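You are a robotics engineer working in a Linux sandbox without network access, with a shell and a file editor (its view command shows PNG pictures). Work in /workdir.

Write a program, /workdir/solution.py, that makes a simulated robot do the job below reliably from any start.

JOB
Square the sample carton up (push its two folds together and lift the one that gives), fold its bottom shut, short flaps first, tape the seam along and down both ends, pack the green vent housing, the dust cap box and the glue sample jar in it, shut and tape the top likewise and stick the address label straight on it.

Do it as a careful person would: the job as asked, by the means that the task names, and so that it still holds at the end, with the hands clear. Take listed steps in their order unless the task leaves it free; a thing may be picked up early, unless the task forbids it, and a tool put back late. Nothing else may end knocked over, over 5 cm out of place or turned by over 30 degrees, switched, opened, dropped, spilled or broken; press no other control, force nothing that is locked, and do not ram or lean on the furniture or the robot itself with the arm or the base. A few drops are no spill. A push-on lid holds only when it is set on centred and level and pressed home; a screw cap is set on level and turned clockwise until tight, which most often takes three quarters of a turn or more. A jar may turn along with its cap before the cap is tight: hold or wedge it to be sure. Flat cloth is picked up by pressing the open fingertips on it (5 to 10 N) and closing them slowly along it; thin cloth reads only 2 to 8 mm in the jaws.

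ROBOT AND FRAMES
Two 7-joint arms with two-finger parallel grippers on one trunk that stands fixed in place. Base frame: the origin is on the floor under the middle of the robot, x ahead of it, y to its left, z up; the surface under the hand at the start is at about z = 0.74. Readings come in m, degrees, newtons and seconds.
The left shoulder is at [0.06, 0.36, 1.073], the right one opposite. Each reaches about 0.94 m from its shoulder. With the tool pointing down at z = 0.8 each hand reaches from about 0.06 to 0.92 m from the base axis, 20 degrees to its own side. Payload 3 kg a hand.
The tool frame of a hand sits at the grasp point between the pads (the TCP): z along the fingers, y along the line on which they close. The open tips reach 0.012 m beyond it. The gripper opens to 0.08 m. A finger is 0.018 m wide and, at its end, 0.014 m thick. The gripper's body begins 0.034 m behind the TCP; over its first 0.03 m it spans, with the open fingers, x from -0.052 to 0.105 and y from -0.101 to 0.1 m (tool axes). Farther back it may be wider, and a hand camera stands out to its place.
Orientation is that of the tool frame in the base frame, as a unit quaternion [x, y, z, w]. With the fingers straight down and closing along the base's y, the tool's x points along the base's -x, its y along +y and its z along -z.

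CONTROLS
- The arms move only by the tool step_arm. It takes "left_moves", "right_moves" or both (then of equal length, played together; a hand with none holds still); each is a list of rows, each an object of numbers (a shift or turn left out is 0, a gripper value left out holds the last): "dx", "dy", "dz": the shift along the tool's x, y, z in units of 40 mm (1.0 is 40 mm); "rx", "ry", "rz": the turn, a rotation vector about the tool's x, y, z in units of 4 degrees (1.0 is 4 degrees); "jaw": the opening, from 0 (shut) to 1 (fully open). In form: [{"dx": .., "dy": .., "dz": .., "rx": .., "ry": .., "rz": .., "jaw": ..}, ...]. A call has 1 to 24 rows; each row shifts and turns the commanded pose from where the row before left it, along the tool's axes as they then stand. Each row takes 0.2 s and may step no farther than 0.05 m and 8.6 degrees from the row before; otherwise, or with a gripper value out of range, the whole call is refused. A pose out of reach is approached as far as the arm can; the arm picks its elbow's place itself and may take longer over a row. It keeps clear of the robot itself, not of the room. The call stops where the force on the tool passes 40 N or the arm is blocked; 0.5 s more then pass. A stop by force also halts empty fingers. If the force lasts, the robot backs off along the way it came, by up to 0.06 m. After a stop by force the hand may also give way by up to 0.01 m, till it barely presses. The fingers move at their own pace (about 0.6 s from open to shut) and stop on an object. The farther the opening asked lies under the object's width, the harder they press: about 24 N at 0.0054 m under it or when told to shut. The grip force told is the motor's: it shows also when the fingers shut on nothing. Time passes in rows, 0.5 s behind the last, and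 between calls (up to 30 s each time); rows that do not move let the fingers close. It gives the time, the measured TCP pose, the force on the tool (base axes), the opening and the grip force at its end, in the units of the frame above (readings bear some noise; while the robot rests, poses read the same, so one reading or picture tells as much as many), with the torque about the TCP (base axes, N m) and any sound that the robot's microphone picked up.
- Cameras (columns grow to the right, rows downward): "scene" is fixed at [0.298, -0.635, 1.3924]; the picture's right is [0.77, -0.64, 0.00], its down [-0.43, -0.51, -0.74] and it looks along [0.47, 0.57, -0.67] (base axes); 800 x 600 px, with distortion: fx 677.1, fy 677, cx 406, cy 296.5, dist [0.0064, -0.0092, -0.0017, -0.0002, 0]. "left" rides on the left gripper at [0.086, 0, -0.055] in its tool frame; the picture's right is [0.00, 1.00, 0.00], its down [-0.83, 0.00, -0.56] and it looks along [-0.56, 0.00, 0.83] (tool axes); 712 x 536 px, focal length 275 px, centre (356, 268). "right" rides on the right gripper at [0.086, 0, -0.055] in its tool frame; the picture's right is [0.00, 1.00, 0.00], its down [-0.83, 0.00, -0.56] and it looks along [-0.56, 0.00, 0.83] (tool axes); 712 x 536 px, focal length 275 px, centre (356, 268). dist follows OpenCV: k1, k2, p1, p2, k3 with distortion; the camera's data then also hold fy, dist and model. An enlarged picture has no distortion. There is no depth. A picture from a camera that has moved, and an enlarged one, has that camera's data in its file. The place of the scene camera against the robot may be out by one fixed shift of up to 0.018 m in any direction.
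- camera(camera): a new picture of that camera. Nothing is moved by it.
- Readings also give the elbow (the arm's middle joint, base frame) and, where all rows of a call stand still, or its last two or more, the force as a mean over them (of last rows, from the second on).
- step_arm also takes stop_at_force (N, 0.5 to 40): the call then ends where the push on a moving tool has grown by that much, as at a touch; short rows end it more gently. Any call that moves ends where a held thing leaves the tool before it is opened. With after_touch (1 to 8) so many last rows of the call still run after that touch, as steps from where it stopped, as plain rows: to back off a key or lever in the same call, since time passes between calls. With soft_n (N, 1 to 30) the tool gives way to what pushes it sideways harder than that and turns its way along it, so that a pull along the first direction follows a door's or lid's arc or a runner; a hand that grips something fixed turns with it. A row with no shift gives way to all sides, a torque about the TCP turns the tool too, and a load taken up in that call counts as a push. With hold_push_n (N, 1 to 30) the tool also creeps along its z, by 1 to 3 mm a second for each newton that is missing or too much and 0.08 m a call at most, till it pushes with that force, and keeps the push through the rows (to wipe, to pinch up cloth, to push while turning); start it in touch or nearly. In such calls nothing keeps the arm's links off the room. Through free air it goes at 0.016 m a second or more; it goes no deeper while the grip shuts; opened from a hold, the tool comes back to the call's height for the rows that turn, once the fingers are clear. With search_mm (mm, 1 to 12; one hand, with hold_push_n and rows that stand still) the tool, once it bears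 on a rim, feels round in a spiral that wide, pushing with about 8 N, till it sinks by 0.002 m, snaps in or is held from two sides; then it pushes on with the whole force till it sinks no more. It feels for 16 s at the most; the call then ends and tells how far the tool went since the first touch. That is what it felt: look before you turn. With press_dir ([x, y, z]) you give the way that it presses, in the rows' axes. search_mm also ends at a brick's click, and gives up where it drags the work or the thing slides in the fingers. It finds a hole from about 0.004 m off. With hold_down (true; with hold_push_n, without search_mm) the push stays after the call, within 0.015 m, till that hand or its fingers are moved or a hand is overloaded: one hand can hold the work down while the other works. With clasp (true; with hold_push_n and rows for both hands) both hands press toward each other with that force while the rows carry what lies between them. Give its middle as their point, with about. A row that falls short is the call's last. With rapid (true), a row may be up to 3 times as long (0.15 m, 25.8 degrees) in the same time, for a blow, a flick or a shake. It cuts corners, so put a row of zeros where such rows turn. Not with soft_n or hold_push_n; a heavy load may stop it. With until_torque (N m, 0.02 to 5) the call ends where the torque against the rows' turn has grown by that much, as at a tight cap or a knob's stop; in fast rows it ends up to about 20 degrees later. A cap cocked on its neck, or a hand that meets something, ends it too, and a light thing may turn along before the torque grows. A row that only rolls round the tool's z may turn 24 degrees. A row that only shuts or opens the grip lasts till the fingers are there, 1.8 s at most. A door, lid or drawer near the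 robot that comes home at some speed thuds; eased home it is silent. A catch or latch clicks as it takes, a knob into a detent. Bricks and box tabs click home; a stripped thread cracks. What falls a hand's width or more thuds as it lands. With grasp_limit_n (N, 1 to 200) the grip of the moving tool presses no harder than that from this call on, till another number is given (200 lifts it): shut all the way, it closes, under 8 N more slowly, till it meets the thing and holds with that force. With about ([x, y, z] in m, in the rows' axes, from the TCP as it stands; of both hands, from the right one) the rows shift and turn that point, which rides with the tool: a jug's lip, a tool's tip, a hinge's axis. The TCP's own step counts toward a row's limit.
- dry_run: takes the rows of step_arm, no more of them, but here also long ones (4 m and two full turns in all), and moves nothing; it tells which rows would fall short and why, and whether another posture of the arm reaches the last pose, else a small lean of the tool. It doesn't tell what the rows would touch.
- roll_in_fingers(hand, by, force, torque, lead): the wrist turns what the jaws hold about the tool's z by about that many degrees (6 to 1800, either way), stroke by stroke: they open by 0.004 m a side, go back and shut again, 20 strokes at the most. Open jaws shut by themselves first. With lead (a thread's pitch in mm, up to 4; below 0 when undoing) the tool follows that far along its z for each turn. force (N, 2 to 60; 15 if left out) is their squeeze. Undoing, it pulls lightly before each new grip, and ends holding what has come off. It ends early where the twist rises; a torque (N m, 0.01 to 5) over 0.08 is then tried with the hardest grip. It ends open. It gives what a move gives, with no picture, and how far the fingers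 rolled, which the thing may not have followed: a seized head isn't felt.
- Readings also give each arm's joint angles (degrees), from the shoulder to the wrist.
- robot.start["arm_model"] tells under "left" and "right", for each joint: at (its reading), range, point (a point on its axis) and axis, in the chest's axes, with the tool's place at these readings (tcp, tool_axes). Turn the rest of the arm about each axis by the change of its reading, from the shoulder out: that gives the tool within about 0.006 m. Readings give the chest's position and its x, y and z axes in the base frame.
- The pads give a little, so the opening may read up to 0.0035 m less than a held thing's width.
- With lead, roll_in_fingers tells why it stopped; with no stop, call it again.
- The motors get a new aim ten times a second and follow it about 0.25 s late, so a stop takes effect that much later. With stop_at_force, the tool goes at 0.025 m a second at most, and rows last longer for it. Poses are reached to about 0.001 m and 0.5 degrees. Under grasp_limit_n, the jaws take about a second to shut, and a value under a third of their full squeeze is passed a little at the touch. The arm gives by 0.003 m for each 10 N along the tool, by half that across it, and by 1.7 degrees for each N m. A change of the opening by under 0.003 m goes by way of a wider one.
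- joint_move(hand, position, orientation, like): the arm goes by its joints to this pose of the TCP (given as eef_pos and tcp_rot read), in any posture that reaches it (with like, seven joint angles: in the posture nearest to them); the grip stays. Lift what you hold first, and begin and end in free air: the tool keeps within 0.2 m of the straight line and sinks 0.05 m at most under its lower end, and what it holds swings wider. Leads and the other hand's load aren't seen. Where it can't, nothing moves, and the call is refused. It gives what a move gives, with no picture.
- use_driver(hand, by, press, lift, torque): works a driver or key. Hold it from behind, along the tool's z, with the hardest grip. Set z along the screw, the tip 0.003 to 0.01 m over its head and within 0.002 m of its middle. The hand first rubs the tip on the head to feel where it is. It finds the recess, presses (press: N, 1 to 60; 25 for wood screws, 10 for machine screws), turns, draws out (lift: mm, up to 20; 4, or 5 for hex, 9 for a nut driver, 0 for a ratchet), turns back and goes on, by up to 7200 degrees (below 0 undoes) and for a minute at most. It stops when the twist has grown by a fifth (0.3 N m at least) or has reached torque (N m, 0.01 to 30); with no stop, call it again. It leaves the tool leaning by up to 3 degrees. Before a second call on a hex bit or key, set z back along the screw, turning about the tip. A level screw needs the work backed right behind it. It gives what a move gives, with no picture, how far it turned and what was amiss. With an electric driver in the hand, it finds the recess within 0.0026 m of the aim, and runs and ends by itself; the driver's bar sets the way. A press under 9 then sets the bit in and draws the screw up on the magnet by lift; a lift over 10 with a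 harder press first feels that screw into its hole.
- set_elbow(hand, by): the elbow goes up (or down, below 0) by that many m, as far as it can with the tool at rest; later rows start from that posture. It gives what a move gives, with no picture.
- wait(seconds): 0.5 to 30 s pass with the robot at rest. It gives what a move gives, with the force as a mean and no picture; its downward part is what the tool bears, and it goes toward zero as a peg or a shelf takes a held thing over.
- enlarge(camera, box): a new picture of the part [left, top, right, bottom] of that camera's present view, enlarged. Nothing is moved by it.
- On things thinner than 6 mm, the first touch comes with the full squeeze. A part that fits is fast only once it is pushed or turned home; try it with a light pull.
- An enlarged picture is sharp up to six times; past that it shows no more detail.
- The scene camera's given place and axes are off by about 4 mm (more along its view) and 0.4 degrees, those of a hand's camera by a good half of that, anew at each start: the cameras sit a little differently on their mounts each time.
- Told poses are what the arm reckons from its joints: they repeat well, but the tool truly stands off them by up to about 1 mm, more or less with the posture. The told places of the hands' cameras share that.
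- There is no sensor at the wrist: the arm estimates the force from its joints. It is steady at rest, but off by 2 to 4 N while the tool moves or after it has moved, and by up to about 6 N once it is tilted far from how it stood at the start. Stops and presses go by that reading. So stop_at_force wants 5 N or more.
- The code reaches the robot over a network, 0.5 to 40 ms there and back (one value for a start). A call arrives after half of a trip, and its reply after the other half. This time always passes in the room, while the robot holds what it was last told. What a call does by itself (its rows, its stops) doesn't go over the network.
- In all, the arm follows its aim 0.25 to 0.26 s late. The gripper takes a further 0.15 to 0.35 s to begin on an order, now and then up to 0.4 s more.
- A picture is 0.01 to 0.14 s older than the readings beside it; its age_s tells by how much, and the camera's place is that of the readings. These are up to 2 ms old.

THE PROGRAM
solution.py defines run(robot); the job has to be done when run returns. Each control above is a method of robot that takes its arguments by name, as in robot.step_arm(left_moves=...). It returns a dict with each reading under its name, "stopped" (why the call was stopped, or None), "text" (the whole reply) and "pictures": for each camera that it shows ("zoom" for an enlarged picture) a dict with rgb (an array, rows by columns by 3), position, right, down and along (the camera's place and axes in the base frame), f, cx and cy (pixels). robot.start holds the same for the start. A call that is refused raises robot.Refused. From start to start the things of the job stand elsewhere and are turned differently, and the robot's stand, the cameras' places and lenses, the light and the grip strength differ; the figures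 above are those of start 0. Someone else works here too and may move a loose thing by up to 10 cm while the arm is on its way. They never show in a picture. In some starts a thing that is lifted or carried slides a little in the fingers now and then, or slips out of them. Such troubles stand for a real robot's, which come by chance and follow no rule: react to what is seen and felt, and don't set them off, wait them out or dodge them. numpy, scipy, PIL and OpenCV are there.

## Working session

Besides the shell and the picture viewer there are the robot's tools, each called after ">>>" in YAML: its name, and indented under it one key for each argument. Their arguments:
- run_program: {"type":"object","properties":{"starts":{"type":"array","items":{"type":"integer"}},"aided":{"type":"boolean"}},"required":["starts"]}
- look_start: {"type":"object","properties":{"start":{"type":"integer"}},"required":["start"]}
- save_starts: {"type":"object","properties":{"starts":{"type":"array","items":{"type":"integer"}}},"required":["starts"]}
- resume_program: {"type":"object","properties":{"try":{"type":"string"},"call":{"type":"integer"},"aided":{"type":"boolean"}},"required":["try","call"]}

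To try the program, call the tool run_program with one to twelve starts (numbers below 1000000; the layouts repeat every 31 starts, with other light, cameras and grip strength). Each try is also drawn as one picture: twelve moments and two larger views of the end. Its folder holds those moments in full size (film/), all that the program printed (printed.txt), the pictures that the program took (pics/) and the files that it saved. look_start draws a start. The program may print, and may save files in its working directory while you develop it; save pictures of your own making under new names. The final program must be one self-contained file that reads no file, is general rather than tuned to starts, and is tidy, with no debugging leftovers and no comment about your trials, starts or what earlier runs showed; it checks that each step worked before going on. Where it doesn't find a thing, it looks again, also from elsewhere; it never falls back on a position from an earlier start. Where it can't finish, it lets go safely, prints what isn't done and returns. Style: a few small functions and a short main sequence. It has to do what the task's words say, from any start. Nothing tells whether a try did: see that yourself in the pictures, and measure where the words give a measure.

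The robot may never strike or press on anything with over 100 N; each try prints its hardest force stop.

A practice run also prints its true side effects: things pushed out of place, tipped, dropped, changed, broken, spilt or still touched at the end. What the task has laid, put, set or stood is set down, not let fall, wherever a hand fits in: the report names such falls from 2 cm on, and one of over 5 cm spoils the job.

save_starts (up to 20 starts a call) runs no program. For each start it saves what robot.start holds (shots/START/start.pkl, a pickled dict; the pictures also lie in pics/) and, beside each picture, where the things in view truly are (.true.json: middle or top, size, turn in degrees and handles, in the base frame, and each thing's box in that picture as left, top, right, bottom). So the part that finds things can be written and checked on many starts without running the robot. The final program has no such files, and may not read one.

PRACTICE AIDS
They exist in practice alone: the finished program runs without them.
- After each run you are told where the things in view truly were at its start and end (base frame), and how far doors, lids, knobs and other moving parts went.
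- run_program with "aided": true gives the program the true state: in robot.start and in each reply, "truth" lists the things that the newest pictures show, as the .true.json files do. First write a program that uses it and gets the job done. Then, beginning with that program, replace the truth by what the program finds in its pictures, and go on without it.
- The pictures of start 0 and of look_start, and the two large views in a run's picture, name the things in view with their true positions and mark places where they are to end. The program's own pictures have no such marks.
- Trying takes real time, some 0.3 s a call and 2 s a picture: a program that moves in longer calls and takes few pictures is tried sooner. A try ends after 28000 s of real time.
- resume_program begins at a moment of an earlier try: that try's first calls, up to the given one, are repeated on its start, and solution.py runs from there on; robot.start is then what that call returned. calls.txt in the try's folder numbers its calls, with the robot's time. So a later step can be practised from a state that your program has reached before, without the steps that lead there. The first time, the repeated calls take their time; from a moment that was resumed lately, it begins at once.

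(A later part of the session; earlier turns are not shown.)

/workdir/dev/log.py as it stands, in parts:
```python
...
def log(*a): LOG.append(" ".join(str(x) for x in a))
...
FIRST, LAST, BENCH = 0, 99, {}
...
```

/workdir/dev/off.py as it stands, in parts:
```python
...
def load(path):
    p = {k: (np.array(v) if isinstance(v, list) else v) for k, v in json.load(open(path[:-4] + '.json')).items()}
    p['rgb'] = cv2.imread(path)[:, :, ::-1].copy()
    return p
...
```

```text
truly, at the end (base frame, m): sample carton middle [0.674, -0.219, 0.742], turned -83.0 degrees; green vent housing middle [0.757, -0.022, 0.755], turned -141.0 degrees; sample carton inside top [0.629, -0.224, 0.823], turned -83.0 degrees; dust cap box middle [0.732, 0.163, 0.758], turned -107.0 degrees; glue sample jar middle [0.613, 0.22, 0.762], turned 107.0 degrees; address label middle [0.915, 0.064, 0.815], turned -96.0 degrees; sample carton right bottom flap middle [0.61, -0.428, 0.745], turned to -0.0 degrees (shut 90.0, open 0.0); sample carton back bottom flap middle [0.601, -0.389, 0.751], turned to 0.0 degrees (shut 90.0, open 0.0); sample carton back wall middle [0.692, -0.378, 0.751], turned to 178.0 degrees (shut 90.0, open 0.0); sample carton right top flap middle [0.784, -0.408, 0.745], turned to -0.0 degrees (shut 90.0, open 0.0); sample carton back top flap middle [0.783, -0.368, 0.751], turned to 0.0 degrees (shut 90.0, open 0.0)
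truly, parts that move: sample carton left bottom flap turns from 90 (shut) to 0 (open) degrees: 0 at the start, 0 to 0 on the way, 0 at the end; sample carton front bottom flap turns from 90 (shut) to 0 (open) degrees: 0 at the start, 0 to 0 on the way, 0 at the end; sample carton back bottom flap turns from 90 (shut) to 0 (open) degrees: 0 at the start, 0 to 0 on the way, 0 at the end; sample carton left wall turns from 90 (shut) to 0 (open) degrees: 2 at the start, 2 to 2 on the way, 2 at the end; sample carton right bottom flap turns from 90 (shut) to 0 (open) degrees: -0 at the start, -0 to -0 on the way, -0 at the end; sample carton back wall turns from 90 (shut) to 0 (open) degrees: 178 at the start, 178 to 178 on the way, 178 at the end; sample carton right wall turns from 90 (shut) to 0 (open) degrees: 2 at the start, 2 to 2 on the way, 2 at the end; sample carton left top flap turns from 90 (shut) to 0 (open) degrees: 0 at the start, 0 to 0 on the way, 0 at the end

start 35: the program ran to its end; ended at 28 s after 21 calls; force stops 0; side effects: none; picture: runs/047_start35/film.png
truly, at the start (base frame, m): sample carton middle [0.73, -0.19, 0.742], turned -90.0 degrees; green vent housing middle [0.619, 0.158, 0.755], turned 58.0 degrees; sample carton inside top [0.685, -0.19, 0.823], turned -90.0 degrees; dust cap box middle [0.758, 0.193, 0.758], turned -18.0 degrees; glue sample jar middle [0.719, -0.031, 0.762], turned -55.0 degrees; address label middle [0.86, 0.06, 0.815], turned -90.0 degrees; sample carton back bottom flap middle [0.639, -0.35, 0.751], turned to 0.0 degrees (shut 90.0, open 0.0); sample carton right bottom flap middle [0.643, -0.39, 0.745], turned to -0.0 degrees (shut 90.0, open 0.0); sample carton back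 wall middle [0.73, -0.35, 0.751], turned to 178.0 degrees (shut 90.0, open 0.0); sample carton front bottom flap middle [0.639, -0.19, 0.742], turned to 0.0 degrees (shut 90.0, open 0.0); sample carton right wall middle [0.73, -0.39, 0.745], turned to 2.0 degrees (shut 90.0, open 0.0); sample carton left bottom flap middle [0.643, -0.15, 0.748], turned to 0.0 degrees (shut 90.0, open 0.0); sample carton left wall middle [0.73, -0.15, 0.748], turned to 2.0 degrees (shut 90.0, open 0.0); label feeder middle [0.886, 0.06, 0.777], turned -90.0 degrees; sample carton back top flap middle [0.821, -0.35, 0.751], turned to 0.0 degrees (shut 90.0, open 0.0); sample carton right top flap middle [0.817, -0.39, 0.745], turned to -0.0 degrees (shut 90.0, open 0.0)
truly, at the end (base frame, m): sample carton middle [0.73, -0.19, 0.742], turned -90.0 degrees; green vent housing middle [0.619, 0.158, 0.755], turned 58.0 degrees; sample carton inside top [0.685, -0.19, 0.823], turned -90.0 degrees; dust cap box middle [0.758, 0.193, 0.758], turned -18.0 degrees; glue sample jar middle [0.719, -0.031, 0.762], turned -55.0 degrees; address label middle [0.86, 0.06, 0.815], turned -90.0 degrees; sample carton right bottom flap middle [0.643, -0.39, 0.745], turned to -0.0 degrees (shut 90.0, open 0.0); red tape gun middle [0.754, -0.616, 0.769], turned 10.0 degrees; sample carton back bottom flap middle [0.639, -0.35, 0.751], turned to 0.0 degrees (shut 90.0, open 0.0); sample carton right wall middle [0.73, -0.39, 0.745], turned to 2.0 degrees (shut 90.0, open 0.0); sample carton back wall middle [0.73, -0.35, 0.751], turned to 178.0 degrees (shut 90.0, open 0.0)
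truly, parts that move: sample carton back bottom flap turns from 90 (shut) to 0 (open) degrees: 0 at the start, 0 to 0 on the way, 0 at the end; sample carton right bottom flap turns from 90 (shut) to 0 (open) degrees: -0 at the start, -0 to -0 on the way, -0 at the end; sample carton back wall turns from 90 (shut) to 0 (open) degrees: 178 at the start, 178 to 178 on the way, 178 at the end; sample carton front bottom flap turns from 90 (shut) to 0 (open) degrees: 0 at the start, 0 to 0 on the way, 0 at the end; sample carton right wall turns from 90 (shut) to 0 (open) degrees: 2 at the start, 2 to 2 on the way, 2 at the end; sample carton left bottom flap turns from 90 (shut) to 0 (open) degrees: 0 at the start, 0 to 0 on the way, 0 at the end; sample carton left wall turns from 90 (shut) to 0 (open) degrees: 2 at the start, 2 to 2 on the way, 2 at the end; sample carton back top flap turns from 90 (shut) to 0 (open) degrees: 0 at the start, 0 to 0 on the way, 0 at the end

start 36: the program ran to its end; ended at 27 s after 21 calls; force stops 0; side effects: none; picture: runs/047_start36/film.png
truly, at the start (base frame, m): sample carton middle [0.682, -0.163, 0.742], turned -91.0 degrees; green vent housing middle [0.62, 0.231, 0.755], turned -77.0 degrees; sample carton inside top [0.637, -0.162, 0.823], turned -91.0 degrees; dust cap box middle [0.634, 0.074, 0.758], turned -125.0 degrees; glue sample jar middle [0.737, 0.013, 0.762], turned 121.0 degrees; address label middle [0.867, 0.177, 0.815], turned -101.0 degrees; sample carton back bottom flap middle [0.587, -0.321, 0.751], turned to 0.0 degrees (shut 90.0, open 0.0); sample carton front bottom flap middle [0.591, -0.161, 0.742], turned to 0.0 degrees (shut 90.0, open 0.0); sample carton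 back wall middle [0.678, -0.323, 0.751], turned to 178.0 degrees (shut 90.0, open 0.0); sample carton left bottom flap middle [0.595, -0.121, 0.748], turned to 0.0 degrees (shut 90.0, open 0.0); sample carton left wall middle [0.683, -0.123, 0.748], turned to 2.0 degrees (shut 90.0, open 0.0); sample carton back top flap middle [0.77, -0.325, 0.751], turned to 0.0 degrees (shut 90.0, open 0.0); sample carton front top flap middle [0.773, -0.165, 0.742], turned to 0.0 degrees (shut 90.0, open 0.0); sample carton left top flap middle [0.77, -0.125, 0.748], turned to 0.0 degrees (shut 90.0, open 0.0); red tape gun middle [0.769, -0.537, 0.769], turned 30.0 degrees
truly, at the end (base frame, m): sample carton middle [0.682, -0.163, 0.742], turned -91.0 degrees; green vent housing middle [0.62, 0.231, 0.755], turned -77.0 degrees; sample carton inside top [0.637, -0.162, 0.823], turned -91.0 degrees; dust cap box middle [0.634, 0.074, 0.758], turned -125.0 degrees; glue sample jar middle [0.737, 0.013, 0.762], turned 121.0 degrees; address label middle [0.867, 0.177, 0.815], turned -101.0 degrees; sample carton right bottom flap middle [0.59, -0.362, 0.745], turned to -0.0 degrees (shut 90.0, open 0.0); red tape gun middle [0.769, -0.537, 0.769], turned 30.0 degrees; sample carton back bottom flap middle [0.587, -0.321, 0.751], turned to 0.0 degrees (shut 90.0, open 0.0); sample carton right wall middle [0.678, -0.364, 0.745], turned to 2.0 degrees (shut 90.0, open 0.0); sample carton back wall middle [0.678, -0.323, 0.751], turned to 178.0 degrees (shut 90.0, open 0.0); sample carton right top flap middle [0.765, -0.365, 0.745], turned to -0.0 degrees (shut 90.0, open 0.0)
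truly, parts that move: sample carton back bottom flap turns from 90 (shut) to 0 (open) degrees: 0 at the start, 0 to 0 on the way, 0 at the end; sample carton front bottom flap turns from 90 (shut) to 0 (open) degrees: 0 at the start, 0 to 0 on the way, 0 at the end; sample carton back wall turns from 90 (shut) to 0 (open) degrees: 178 at the start, 178 to 178 on the way, 178 at the end; sample carton left bottom flap turns from 90 (shut) to 0 (open) degrees: 0 at the start, 0 to 0 on the way, 0 at the end; sample carton left wall turns from 90 (shut) to 0 (open) degrees: 2 at the start, 2 to 2 on the way, 2 at the end; sample carton back top flap turns from 90 (shut) to 0 (open) degrees: 0 at the start, 0 to 0 on the way, 0 at the end; sample carton front top flap turns from 90 (shut) to 0 (open) degrees: 0 at the start, 0 to 0 on the way, 0 at the end; sample carton left top flap turns from 90 (shut) to 0 (open) degrees: 0 at the start, 0 to 0 on the way, 0 at the end

start 37: the program ran to its end; ended at 26 s after 21 calls; force stops 0; side effects: none; picture: runs/047_start37/film.png
truly, at the start (base frame, m): sample carton middle [0.73, -0.19, 0.742], turned -90.0 degrees; green vent housing middle [0.613, 0.167, 0.755], turned -53.0 degrees; sample carton inside top [0.685, -0.19, 0.823], turned -90.0 degrees; dust cap box middle [0.622, 0.051, 0.758], turned 28.0 degrees; glue sample jar middle [0.728, 0.115, 0.762], turned -151.0 degrees; address label middle [0.86, 0.06, 0.815], turned -90.0 degrees; sample carton front bottom flap middle [0.639, -0.19, 0.742], turned to 0.0 degrees (shut 90.0, open 0.0); sample carton left bottom flap middle [0.643, -0.15, 0.748], turned to 0.0 degrees (shut 90.0, open 0.0); sample carton back bottom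 flap middle [0.639, -0.35, 0.751], turned to 0.0 degrees (shut 90.0, open 0.0); label feeder middle [0.886, 0.06, 0.777], turned -90.0 degrees; sample carton right bottom flap middle [0.642, -0.39, 0.745], turned to -0.0 degrees (shut 90.0, open 0.0); sample carton left wall middle [0.73, -0.15, 0.748], turned to 2.0 degrees (shut 90.0, open 0.0); sample carton back wall middle [0.73, -0.35, 0.751], turned to 178.0 degrees (shut 90.0, open 0.0); sample carton right wall middle [0.73, -0.391, 0.745], turned to 2.0 degrees (shut 90.0, open 0.0)
truly, at the end (base frame, m): sample carton middle [0.73, -0.19, 0.742], turned -90.0 degrees; green vent housing middle [0.613, 0.167, 0.755], turned -53.0 degrees; sample carton inside top [0.685, -0.19, 0.823], turned -90.0 degrees; dust cap box middle [0.622, 0.051, 0.758], turned 28.0 degrees; glue sample jar middle [0.728, 0.115, 0.762], turned -151.0 degrees; address label middle [0.86, 0.06, 0.815], turned -90.0 degrees; sample carton right bottom flap middle [0.642, -0.39, 0.745], turned to -0.0 degrees (shut 90.0, open 0.0); red tape gun middle [0.754, -0.616, 0.769], turned 10.0 degrees; sample carton back bottom flap middle [0.639, -0.35, 0.751], turned to 0.0 degrees (shut 90.0, open 0.0); sample carton right wall middle [0.73, -0.391, 0.745], turned to 2.0 degrees (shut 90.0, open 0.0); sample carton back wall middle [0.73, -0.35, 0.751], turned to 178.0 degrees (shut 90.0, open 0.0)
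truly, parts that move: sample carton front bottom flap turns from 90 (shut) to 0 (open) degrees: 0 at the start, 0 to 0 on the way, 0 at the end; sample carton left bottom flap turns from 90 (shut) to 0 (open) degrees: 0 at the start, 0 to 0 on the way, 0 at the end; sample carton back bottom flap turns from 90 (shut) to 0 (open) degrees: 0 at the start, 0 to 0 on the way, 0 at the end; sample carton right bottom flap turns from 90 (shut) to 0 (open) degrees: -0 at the start, -0 to -0 on the way, -0 at the end; sample carton left wall turns from 90 (shut) to 0 (open) degrees: 2 at the start, 2 to 2 on the way, 2 at the end; sample carton back wall turns from 90 (shut) to 0 (open) degrees: 178 at the start, 178 to 178 on the way, 178 at the end; sample carton right wall turns from 90 (shut) to 0 (open) degrees: 2 at the start, 2 to 2 on the way, 2 at the end; sample carton back top flap turns from 90 (shut) to 0 (open) degrees: 0 at the start, 0 to 0 on the way, 0 at the end

start 38: the program ran to its end; ended at 28 s after 21 calls; force stops 0; side effects: none; picture: runs/047_start38/film.png
truly, at the start (base frame, m): sample carton middle [0.657, -0.166, 0.742], turned -80.0 degrees; green vent housing middle [0.616, 0.042, 0.755], turned -82.0 degrees; sample carton inside top [0.613, -0.174, 0.823], turned -80.0 degrees; dust cap box middle [0.704, 0.152, 0.758], turned 12.0 degrees; glue sample jar middle [0.753, 0.03, 0.762], turned 27.0 degrees; address label middle [0.907, 0.106, 0.815], turned -121.0 degrees; sample carton front bottom flap middle [0.567, -0.182, 0.742], turned to 0.0 degrees (shut 90.0, open 0.0); sample carton back bottom flap middle [0.595, -0.339, 0.751], turned to 0.0 degrees (shut 90.0, open 0.0); sample carton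 left bottom flap middle [0.564, -0.142, 0.748], turned to 0.0 degrees (shut 90.0, open 0.0); sample carton right bottom flap middle [0.606, -0.378, 0.745], turned to -0.0 degrees (shut 90.0, open 0.0); sample carton back wall middle [0.685, -0.323, 0.751], turned to 178.0 degrees (shut 90.0, open 0.0); sample carton left wall middle [0.65, -0.126, 0.748], turned to 2.0 degrees (shut 90.0, open 0.0); sample carton right wall middle [0.692, -0.363, 0.745], turned to 2.0 degrees (shut 90.0, open 0.0); sample carton front top flap middle [0.747, -0.15, 0.742], turned to 0.0 degrees (shut 90.0, open 0.0); sample carton back top flap middle [0.775, -0.308, 0.751], turned to 0.0 degrees (shut 90.0, open 0.0); sample carton left top flap middle [0.737, -0.111, 0.748], turned to 0.0 degrees (shut 90.0, open 0.0)
truly, at the end (base frame, m): sample carton middle [0.657, -0.166, 0.742], turned -80.0 degrees; green vent housing middle [0.616, 0.042, 0.755], turned -82.0 degrees; sample carton inside top [0.613, -0.174, 0.823], turned -80.0 degrees; dust cap box middle [0.704, 0.152, 0.758], turned 12.0 degrees; glue sample jar middle [0.753, 0.03, 0.762], turned 27.0 degrees; address label middle [0.907, 0.106, 0.815], turned -121.0 degrees; red tape gun middle [0.749, -0.528, 0.769], turned 23.0 degrees; sample carton right bottom flap middle [0.606, -0.378, 0.745], turned to -0.0 degrees (shut 90.0, open 0.0); sample carton back bottom flap middle [0.595, -0.339, 0.751], turned to 0.0 degrees (shut 90.0, open 0.0); sample carton right wall middle [0.692, -0.363, 0.745], turned to 2.0 degrees (shut 90.0, open 0.0); sample carton back wall middle [0.685, -0.323, 0.751], turned to 178.0 degrees (shut 90.0, open 0.0)
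truly, parts that move: sample carton front bottom flap turns from 90 (shut) to 0 (open) degrees: 0 at the start, 0 to 0 on the way, 0 at the end; sample carton back bottom flap turns from 90 (shut) to 0 (open) degrees: 0 at the start, 0 to 0 on the way, 0 at the end; sample carton left bottom flap turns from 90 (shut) to 0 (open) degrees: 0 at the start, 0 to 0 on the way, 0 at the end; sample carton right bottom flap turns from 90 (shut) to 0 (open) degrees: -0 at the start, -0 to -0 on the way, -0 at the end; sample carton back wall turns from 90 (shut) to 0 (open) degrees: 178 at the start, 178 to 178 on the way, 178 at the end; sample carton left wall turns from 90 (shut) to 0 (open) degrees: 2 at the start, 2 to 2 on the way, 2 at the end; sample carton right wall turns from 90 (shut) to 0 (open) degrees: 2 at the start, 2 to 2 on the way, 2 at the end; sample carton front top flap turns from 90 (shut) to 0 (open) degrees: 0 at the start, 0 to 0 on the way, 0 at the end

start 39: the program ran to its end; ended at 27 s after 21 calls; force stops 0; side effects: none; picture: runs/047_start39/film.png
truly, at the start (base frame, m): sample carton middle [0.709, -0.164, 0.742], turned -74.0 degrees; green vent housing middle [0.631, 0.029, 0.755], turned -174.0 degrees; sample carton inside top [0.666, -0.176, 0.823], turned -74.0 degrees; dust cap box middle [0.643, 0.221, 0.758], turned 141.0 degrees; glue sample jar middle [0.779, 0.025, 0.762], turned 28.0 degrees; address label middle [0.766, 0.185, 0.815], turned -101.0 degrees; label feeder middle [0.792, 0.18, 0.777], turned -101.0 degrees; sample carton back bottom flap middle [0.664, -0.342, 0.751], turned to 0.0 degrees (shut 90.0, open 0.0); sample carton right bottom flap middle [0.679, -0.38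, 0.745], turned to -0.0 degrees (shut 90.0, open 0.0); sample carton front bottom flap middle [0.621, -0.188, 0.742], turned to 0.0 degrees (shut 90.0, open 0.0); sample carton left bottom flap middle [0.614, -0.149, 0.748], turned to 0.0 degrees (shut 90.0, open 0.0); sample carton back wall middle [0.752, -0.318, 0.751], turned to 178.0 degrees (shut 90.0, open 0.0); sample carton right wall middle [0.763, -0.357, 0.745], turned to 2.0 degrees (shut 90.0, open 0.0); sample carton left wall middle [0.698, -0.125, 0.748], turned to 2.0 degrees (shut 90.0, open 0.0); sample carton back top flap middle [0.84, -0.293, 0.751], turned to 0.0 degrees (shut 90.0, open 0.0); sample carton right top flap middle [0.847, -0.333, 0.745], turned to -0.0 degrees (shut 90.0, open 0.0)
truly, at the end (base frame, m): sample carton middle [0.709, -0.164, 0.742], turned -74.0 degrees; green vent housing middle [0.631, 0.029, 0.755], turned -174.0 degrees; sample carton inside top [0.666, -0.176, 0.823], turned -74.0 degrees; dust cap box middle [0.643, 0.221, 0.758], turned 141.0 degrees; glue sample jar middle [0.779, 0.025, 0.762], turned 28.0 degrees; address label middle [0.766, 0.185, 0.815], turned -101.0 degrees; sample carton right bottom flap middle [0.679, -0.38, 0.745], turned to -0.0 degrees (shut 90.0, open 0.0); sample carton back bottom flap middle [0.664, -0.342, 0.751], turned to 0.0 degrees (shut 90.0, open 0.0); red tape gun middle [0.825, -0.58, 0.769], turned -4.0 degrees; label feeder middle [0.792, 0.18, 0.777], turned -101.0 degrees; sample carton right wall middle [0.763, -0.357, 0.745], turned to 2.0 degrees (shut 90.0, open 0.0)
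truly, parts that move: sample carton back bottom flap turns from 90 (shut) to 0 (open) degrees: 0 at the start, 0 to 0 on the way, 0 at the end; sample carton right bottom flap turns from 90 (shut) to 0 (open) degrees: -0 at the start, -0 to -0 on the way, -0 at the end; sample carton front bottom flap turns from 90 (shut) to 0 (open) degrees: 0 at the start, 0 to 0 on the way, 0 at the end; sample carton left bottom flap turns from 90 (shut) to 0 (open) degrees: 0 at the start, 0 to 0 on the way, 0 at the end; sample carton back wall turns from 90 (shut) to 0 (open) degrees: 178 at the start, 178 to 178 on the way, 178 at the end; sample carton right wall turns from 90 (shut) to 0 (open) degrees: 2 at the start, 2 to 2 on the way, 2 at the end; sample carton left wall turns from 90 (shut) to 0 (open) degrees: 2 at the start, 2 to 2 on the way, 2 at the end; sample carton back top flap turns from 90 (shut) to 0 (open) degrees: 0 at the start, 0 to 0 on the way, 0 at the end

start 40: the program ran to its end; ended at 31 s after 21 calls; force stops 0; side effects: none; picture: runs/047_start40/film.png
truly, at the start (base frame, m): sample carton middle [0.743, -0.2, 0.742], turned -78.0 degrees; green vent housing middle [0.625, 0.165, 0.755], turned -152.0 degrees; sample carton inside top [0.699, -0.209, 0.823], turned -78.0 degrees; dust cap box middle [0.816, 0.268, 0.758], turned 66.0 degrees; glue sample jar middle [0.634, 0.039, 0.762], turned 71.0 degrees; address label middle [0.82, 0.044, 0.815], turned -80.0 degrees; sample carton left bottom flap middle [0.649, -0.179, 0.748], turned to 0.0 degrees (shut 90.0, open 0.0); sample carton front bottom flap middle [0.653, -0.219, 0.742], turned to 0.0 degrees (shut 90.0, open 0.0); sample carton back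 bottom flap middle [0.686, -0.375, 0.751], turned to 0.0 degrees (shut 90.0, open 0.0); sample carton left wall middle [0.735, -0.161, 0.748], turned to 2.0 degrees (shut 90.0, open 0.0); sample carton right bottom flap middle [0.698, -0.414, 0.745], turned to -0.0 degrees (shut 90.0, open 0.0); sample carton back wall middle [0.776, -0.356, 0.751], turned to 178.0 degrees (shut 90.0, open 0.0); sample carton right wall middle [0.784, -0.396, 0.745], turned to 2.0 degrees (shut 90.0, open 0.0); sample carton left top flap middle [0.82, -0.143, 0.748], turned to 0.0 degrees (shut 90.0, open 0.0); sample carton front top flap middle [0.832, -0.181, 0.742], turned to 0.0 degrees (shut 90.0, open 0.0); sample carton back top flap middle [0.865, -0.337, 0.751], turned to 0.0 degrees (shut 90.0, open 0.0)
truly, at the end (base frame, m): sample carton middle [0.743, -0.2, 0.742], turned -78.0 degrees; green vent housing middle [0.625, 0.165, 0.755], turned -152.0 degrees; sample carton inside top [0.699, -0.209, 0.823], turned -78.0 degrees; dust cap box middle [0.816, 0.268, 0.758], turned 66.0 degrees; glue sample jar middle [0.634, 0.039, 0.762], turned 71.0 degrees; address label middle [0.82, 0.044, 0.815], turned -80.0 degrees; sample carton right bottom flap middle [0.698, -0.414, 0.745], turned to -0.0 degrees (shut 90.0, open 0.0); sample carton back bottom flap middle [0.686, -0.375, 0.751], turned to 0.0 degrees (shut 90.0, open 0.0); red tape gun middle [0.814, -0.588, 0.769], turned 32.0 degrees; sample carton right wall middle [0.784, -0.396, 0.745], turned to 2.0 degrees (shut 90.0, open 0.0); sample carton back wall middle [0.776, -0.356, 0.751], turned to 178.0 degrees (shut 90.0, open 0.0)
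truly, parts that move: sample carton left bottom flap turns from 90 (shut) to 0 (open) degrees: 0 at the start, 0 to 0 on the way, 0 at the end; sample carton front bottom flap turns from 90 (shut) to 0 (open) degrees: 0 at the start, 0 to 0 on the way, 0 at the end; sample carton back bottom flap turns from 90 (shut) to 0 (open) degrees: 0 at the start, 0 to 0 on the way, 0 at the end; sample carton left wall turns from 90 (shut) to 0 (open) degrees: 2 at the start, 2 to 2 on the way, 2 at the end; sample carton right bottom flap turns from 90 (shut) to 0 (open) degrees: -0 at the start, -0 to -0 on the way, -0 at the end; sample carton back wall turns from 90 (shut) to 0 (open) degrees: 178 at the start, 178 to 178 on the way, 178 at the end; sample carton right wall turns from 90 (shut) to 0 (open) degrees: 2 at the start, 2 to 2 on the way, 2 at the end; sample carton left top flap turns from 90 (shut) to 0 (open) degrees: 0 at the start, 0 to 0 on the way, 0 at the end

start 41: the program ran to its end; ended at 28 s after 21 calls; force stops 0; side effects: none; picture: runs/047_start41/film.png
truly, at the start (base frame, m): sample carton middle [0.73, -0.14, 0.742], turned -90.0 degrees; green vent housing middle [0.597, 0.074, 0.755], turned 50.0 degrees; sample carton inside top [0.685, -0.14, 0.823], turned -90.0 degrees; dust cap box middle [0.662, 0.222, 0.758], turned -145.0 degrees; glue sample jar middle [0.755, 0.127, 0.762], turned 84.0 degrees; address label middle [0.86, 0.11, 0.815], turned -90.0 degrees; sample carton front bottom flap middle [0.639, -0.14, 0.742], turned to 0.0 degrees (shut 90.0, open 0.0); sample carton left bottom flap middle [0.643, -0.1, 0.748], turned to 0.0 degrees (shut 90.0, open 0.0); sample carton back bottom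 flap middle [0.639, -0.3, 0.751], turned to 0.0 degrees (shut 90.0, open 0.0); sample carton right bottom flap middle [0.642, -0.34, 0.745], turned to -0.0 degrees (shut 90.0, open 0.0); sample carton left wall middle [0.73, -0.1, 0.748], turned to 2.0 degrees (shut 90.0, open 0.0); sample carton back wall middle [0.73, -0.3, 0.751], turned to 178.0 degrees (shut 90.0, open 0.0); label feeder middle [0.886, 0.11, 0.777], turned -90.0 degrees; sample carton right wall middle [0.73, -0.341, 0.745], turned to 2.0 degrees (shut 90.0, open 0.0); sample carton left top flap middle [0.817, -0.1, 0.748], turned to 0.0 degrees (shut 90.0, open 0.0)
truly, at the end (base frame, m): sample carton middle [0.73, -0.14, 0.742], turned -90.0 degrees; green vent housing middle [0.597, 0.074, 0.755], turned 50.0 degrees; sample carton inside top [0.685, -0.14, 0.823], turned -90.0 degrees; dust cap box middle [0.662, 0.222, 0.758], turned -145.0 degrees; glue sample jar middle [0.755, 0.127, 0.762], turned 84.0 degrees; address label middle [0.86, 0.11, 0.815], turned -90.0 degrees; red tape gun middle [0.754, -0.566, 0.769], turned 10.0 degrees; sample carton right bottom flap middle [0.642, -0.34, 0.745], turned to -0.0 degrees (shut 90.0, open 0.0); sample carton back bottom flap middle [0.639, -0.3, 0.751], turned to 0.0 degrees (shut 90.0, open 0.0); sample carton right wall middle [0.73, -0.341, 0.745], turned to 2.0 degrees (shut 90.0, open 0.0)
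truly, parts that move: sample carton front bottom flap turns from 90 (shut) to 0 (open) degrees: 0 at the start, 0 to 0 on the way, 0 at the end; sample carton left bottom flap turns from 90 (shut) to 0 (open) degrees: 0 at the start, 0 to 0 on the way, 0 at the end; sample carton back bottom flap turns from 90 (shut) to 0 (open) degrees: 0 at the start, 0 to 0 on the way, 0 at the end; sample carton right bottom flap turns from 90 (shut) to 0 (open) degrees: -0 at the start, -0 to -0 on the way, -0 at the end; sample carton left wall turns from 90 (shut) to 0 (open) degrees: 2 at the start, 2 to 2 on the way, 2 at the end; sample carton back wall turns from 90 (shut) to 0 (open) degrees: 178 at the start, 178 to 178 on the way, 178 at the end; sample carton right wall turns from 90 (shut) to 0 (open) degrees: 2 at the start, 2 to 2 on the way, 2 at the end; sample carton left top flap turns from 90 (shut) to 0 (open) degrees: 0 at the start, 0 to 0 on the way, 0 at the end

start 42: the program ran to its end; ended at 11 s after 11 calls; force stops 0; side effects: none; picture: runs/047_start42/film.png
truly, at the start (base frame, m): sample carton middle [0.73, -0.29, 0.742], turned -90.0 degrees; green vent housing middle [0.737, -0.111, 0.755], turned 19.0 degrees; sample carton inside top [0.685, -0.29, 0.823], turned -90.0 degrees; dust cap box middle [0.759, 0.005, 0.758], turned -79.0 degrees; glue sample jar middle [0.621, 0.072, 0.762], turned -156.0 degrees; address label middle [0.86, -0.04, 0.815], turned -90.0 degrees; sample carton back bottom flap middle [0.639, -0.45, 0.751], turned to 0.0 degrees (shut 90.0, open 0.0); sample carton front bottom flap middle [0.639, -0.29, 0.742], turned to 0.0 degrees (shut 90.0, open 0.0); sample carton left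 bottom flap middle [0.643, -0.25, 0.748], turned to 0.0 degrees (shut 90.0, open 0.0); sample carton back wall middle [0.73, -0.45, 0.751], turned to 178.0 degrees (shut 90.0, open 0.0); sample carton left wall middle [0.73, -0.25, 0.748], turned to 2.0 degrees (shut 90.0, open 0.0); sample carton back top flap middle [0.821, -0.45, 0.751], turned to 0.0 degrees (shut 90.0, open 0.0); label feeder middle [0.886, -0.04, 0.777], turned -90.0 degrees
truly, at the end (base frame, m): sample carton middle [0.73, -0.29, 0.742], turned -90.0 degrees; green vent housing middle [0.737, -0.111, 0.755], turned 19.0 degrees; dust cap box middle [0.759, 0.005, 0.758], turned -79.0 degrees; glue sample jar middle [0.621, 0.072, 0.762], turned -156.0 degrees; address label middle [0.86, -0.04, 0.815], turned -90.0 degrees; red tape gun middle [0.754, -0.716, 0.769], turned 10.0 degrees; label feeder middle [0.886, -0.04, 0.777], turned -90.0 degrees; sample carton left top flap middle [0.817, -0.25, 0.748], turned to 0.0 degrees (shut 90.0, open 0.0); sample carton left wall middle [0.73, -0.25, 0.748], turned to 2.0 degrees (shut 90.0, open 0.0); sample carton right wall middle [0.73, -0.49, 0.745], turned to 2.0 degrees (shut 90.0, open 0.0); sample carton right bottom flap middle [0.643, -0.49, 0.745], turned to -0.0 degrees (shut 90.0, open 0.0); sample carton front top flap middle [0.821, -0.29, 0.742], turned to 0.0 degrees (shut 90.0, open 0.0); sample carton right top flap middle [0.817, -0.49, 0.745], turned to -0.0 degrees (shut 90.0, open 0.0); sample carton left bottom flap middle [0.643, -0.25, 0.748], turned to 0.0 degrees (shut 90.0, open 0.0); sample carton back wall middle [0.73, -0.45, 0.751], turned to 178.0 degrees (shut 90.0, open 0.0); sample carton back bottom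 flap middle [0.639, -0.45, 0.751], turned to 0.0 degrees (shut 90.0, open 0.0)
truly, parts that move: sample carton back bottom flap turns from 90 (shut) to 0 (open) degrees: 0 at the start, 0 to 0 on the way, 0 at the end; sample carton front bottom flap turns from 90 (shut) to 0 (open) degrees: 0 at the start, 0 to 0 on the way, 0 at the end; sample carton left bottom flap turns from 90 (shut) to 0 (open) degrees: 0 at the start, 0 to 0 on the way, 0 at the end; sample carton back wall turns from 90 (shut) to 0 (open) degrees: 178 at the start, 178 to 178 on the way, 178 at the end; sample carton left wall turns from 90 (shut) to 0 (open) degrees: 2 at the start, 2 to 2 on the way, 2 at the end; sample carton back top flap turns from 90 (shut) to 0 (open) degrees: 0 at the start, 0 to 0 on the way, 0 at the end; sample carton left top flap turns from 90 (shut) to 0 (open) degrees: 0 at the start, 0 to 0 on the way, 0 at the end; sample carton front top flap turns from 90 (shut) to 0 (open) degrees: 0 at the start, 0 to 0 on the way, 0 at the end
Stopped: a pose is out of reach. Not done: look.
```

```bash
cd /workdir
cat > dev/guns.py <<'EOF'
import pickle, glob
out={}
for f in sorted(glob.glob('/workdir/runs/*/looks.pkl')):
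    n=int(f.split('start')[1].split('/')[0])%31
    for l in pickle.load(open(f,'rb'))[:6]:
        if 'red tape gun' in l['truth'] and n not in out: out[n]={'red tape gun':l['truth']['red tape gun']}
for n,c,y in((17,[.769,-.662,.769],-16),): out.setdefault(n,{'red tape gun':dict(name='red tape gun',centre=c,yaw=y,tilt=0)})
pickle.dump(out,open('/workdir/dev/guns.pkl','wb')); print({n:(*v['red tape gun']['centre'][:2],v['red tape gun']['yaw']) for n,v in sorted(out.items())})
EOF
python3 dev/guns.py; grep -h '!' runs/047*/log.txt | cut -c1-200; D=runs/047_start33 ./mo 4 400 +1 13
```

```text
{0: (0.726, -0.525, 8.0), 1: (0.737, -0.647, 16.0), 2: (0.857, -0.626, 8.0), 3: (0.872, -0.641, 23.0), 4: (0.754, -0.616, 10.0), 5: (0.769, -0.537, 30.0), 6: (0.754, -0.616, 10.0), 7: (0.749, -0.528, 23.0), 8: (0.825, -0.58, -4.0), 9: (0.814, -0.588, 32.0), 10: (0.754, -0.566, 10.0), 11: (0.754, -0.716, 10.0), 17: (0.769, -0.662, -16)}
   ! 11 travel<safe left hand out of reach, approached as far as the arm can: row 5 (row 5: the arm is stretched; short by 0.008 m and 7.0 degrees)
```

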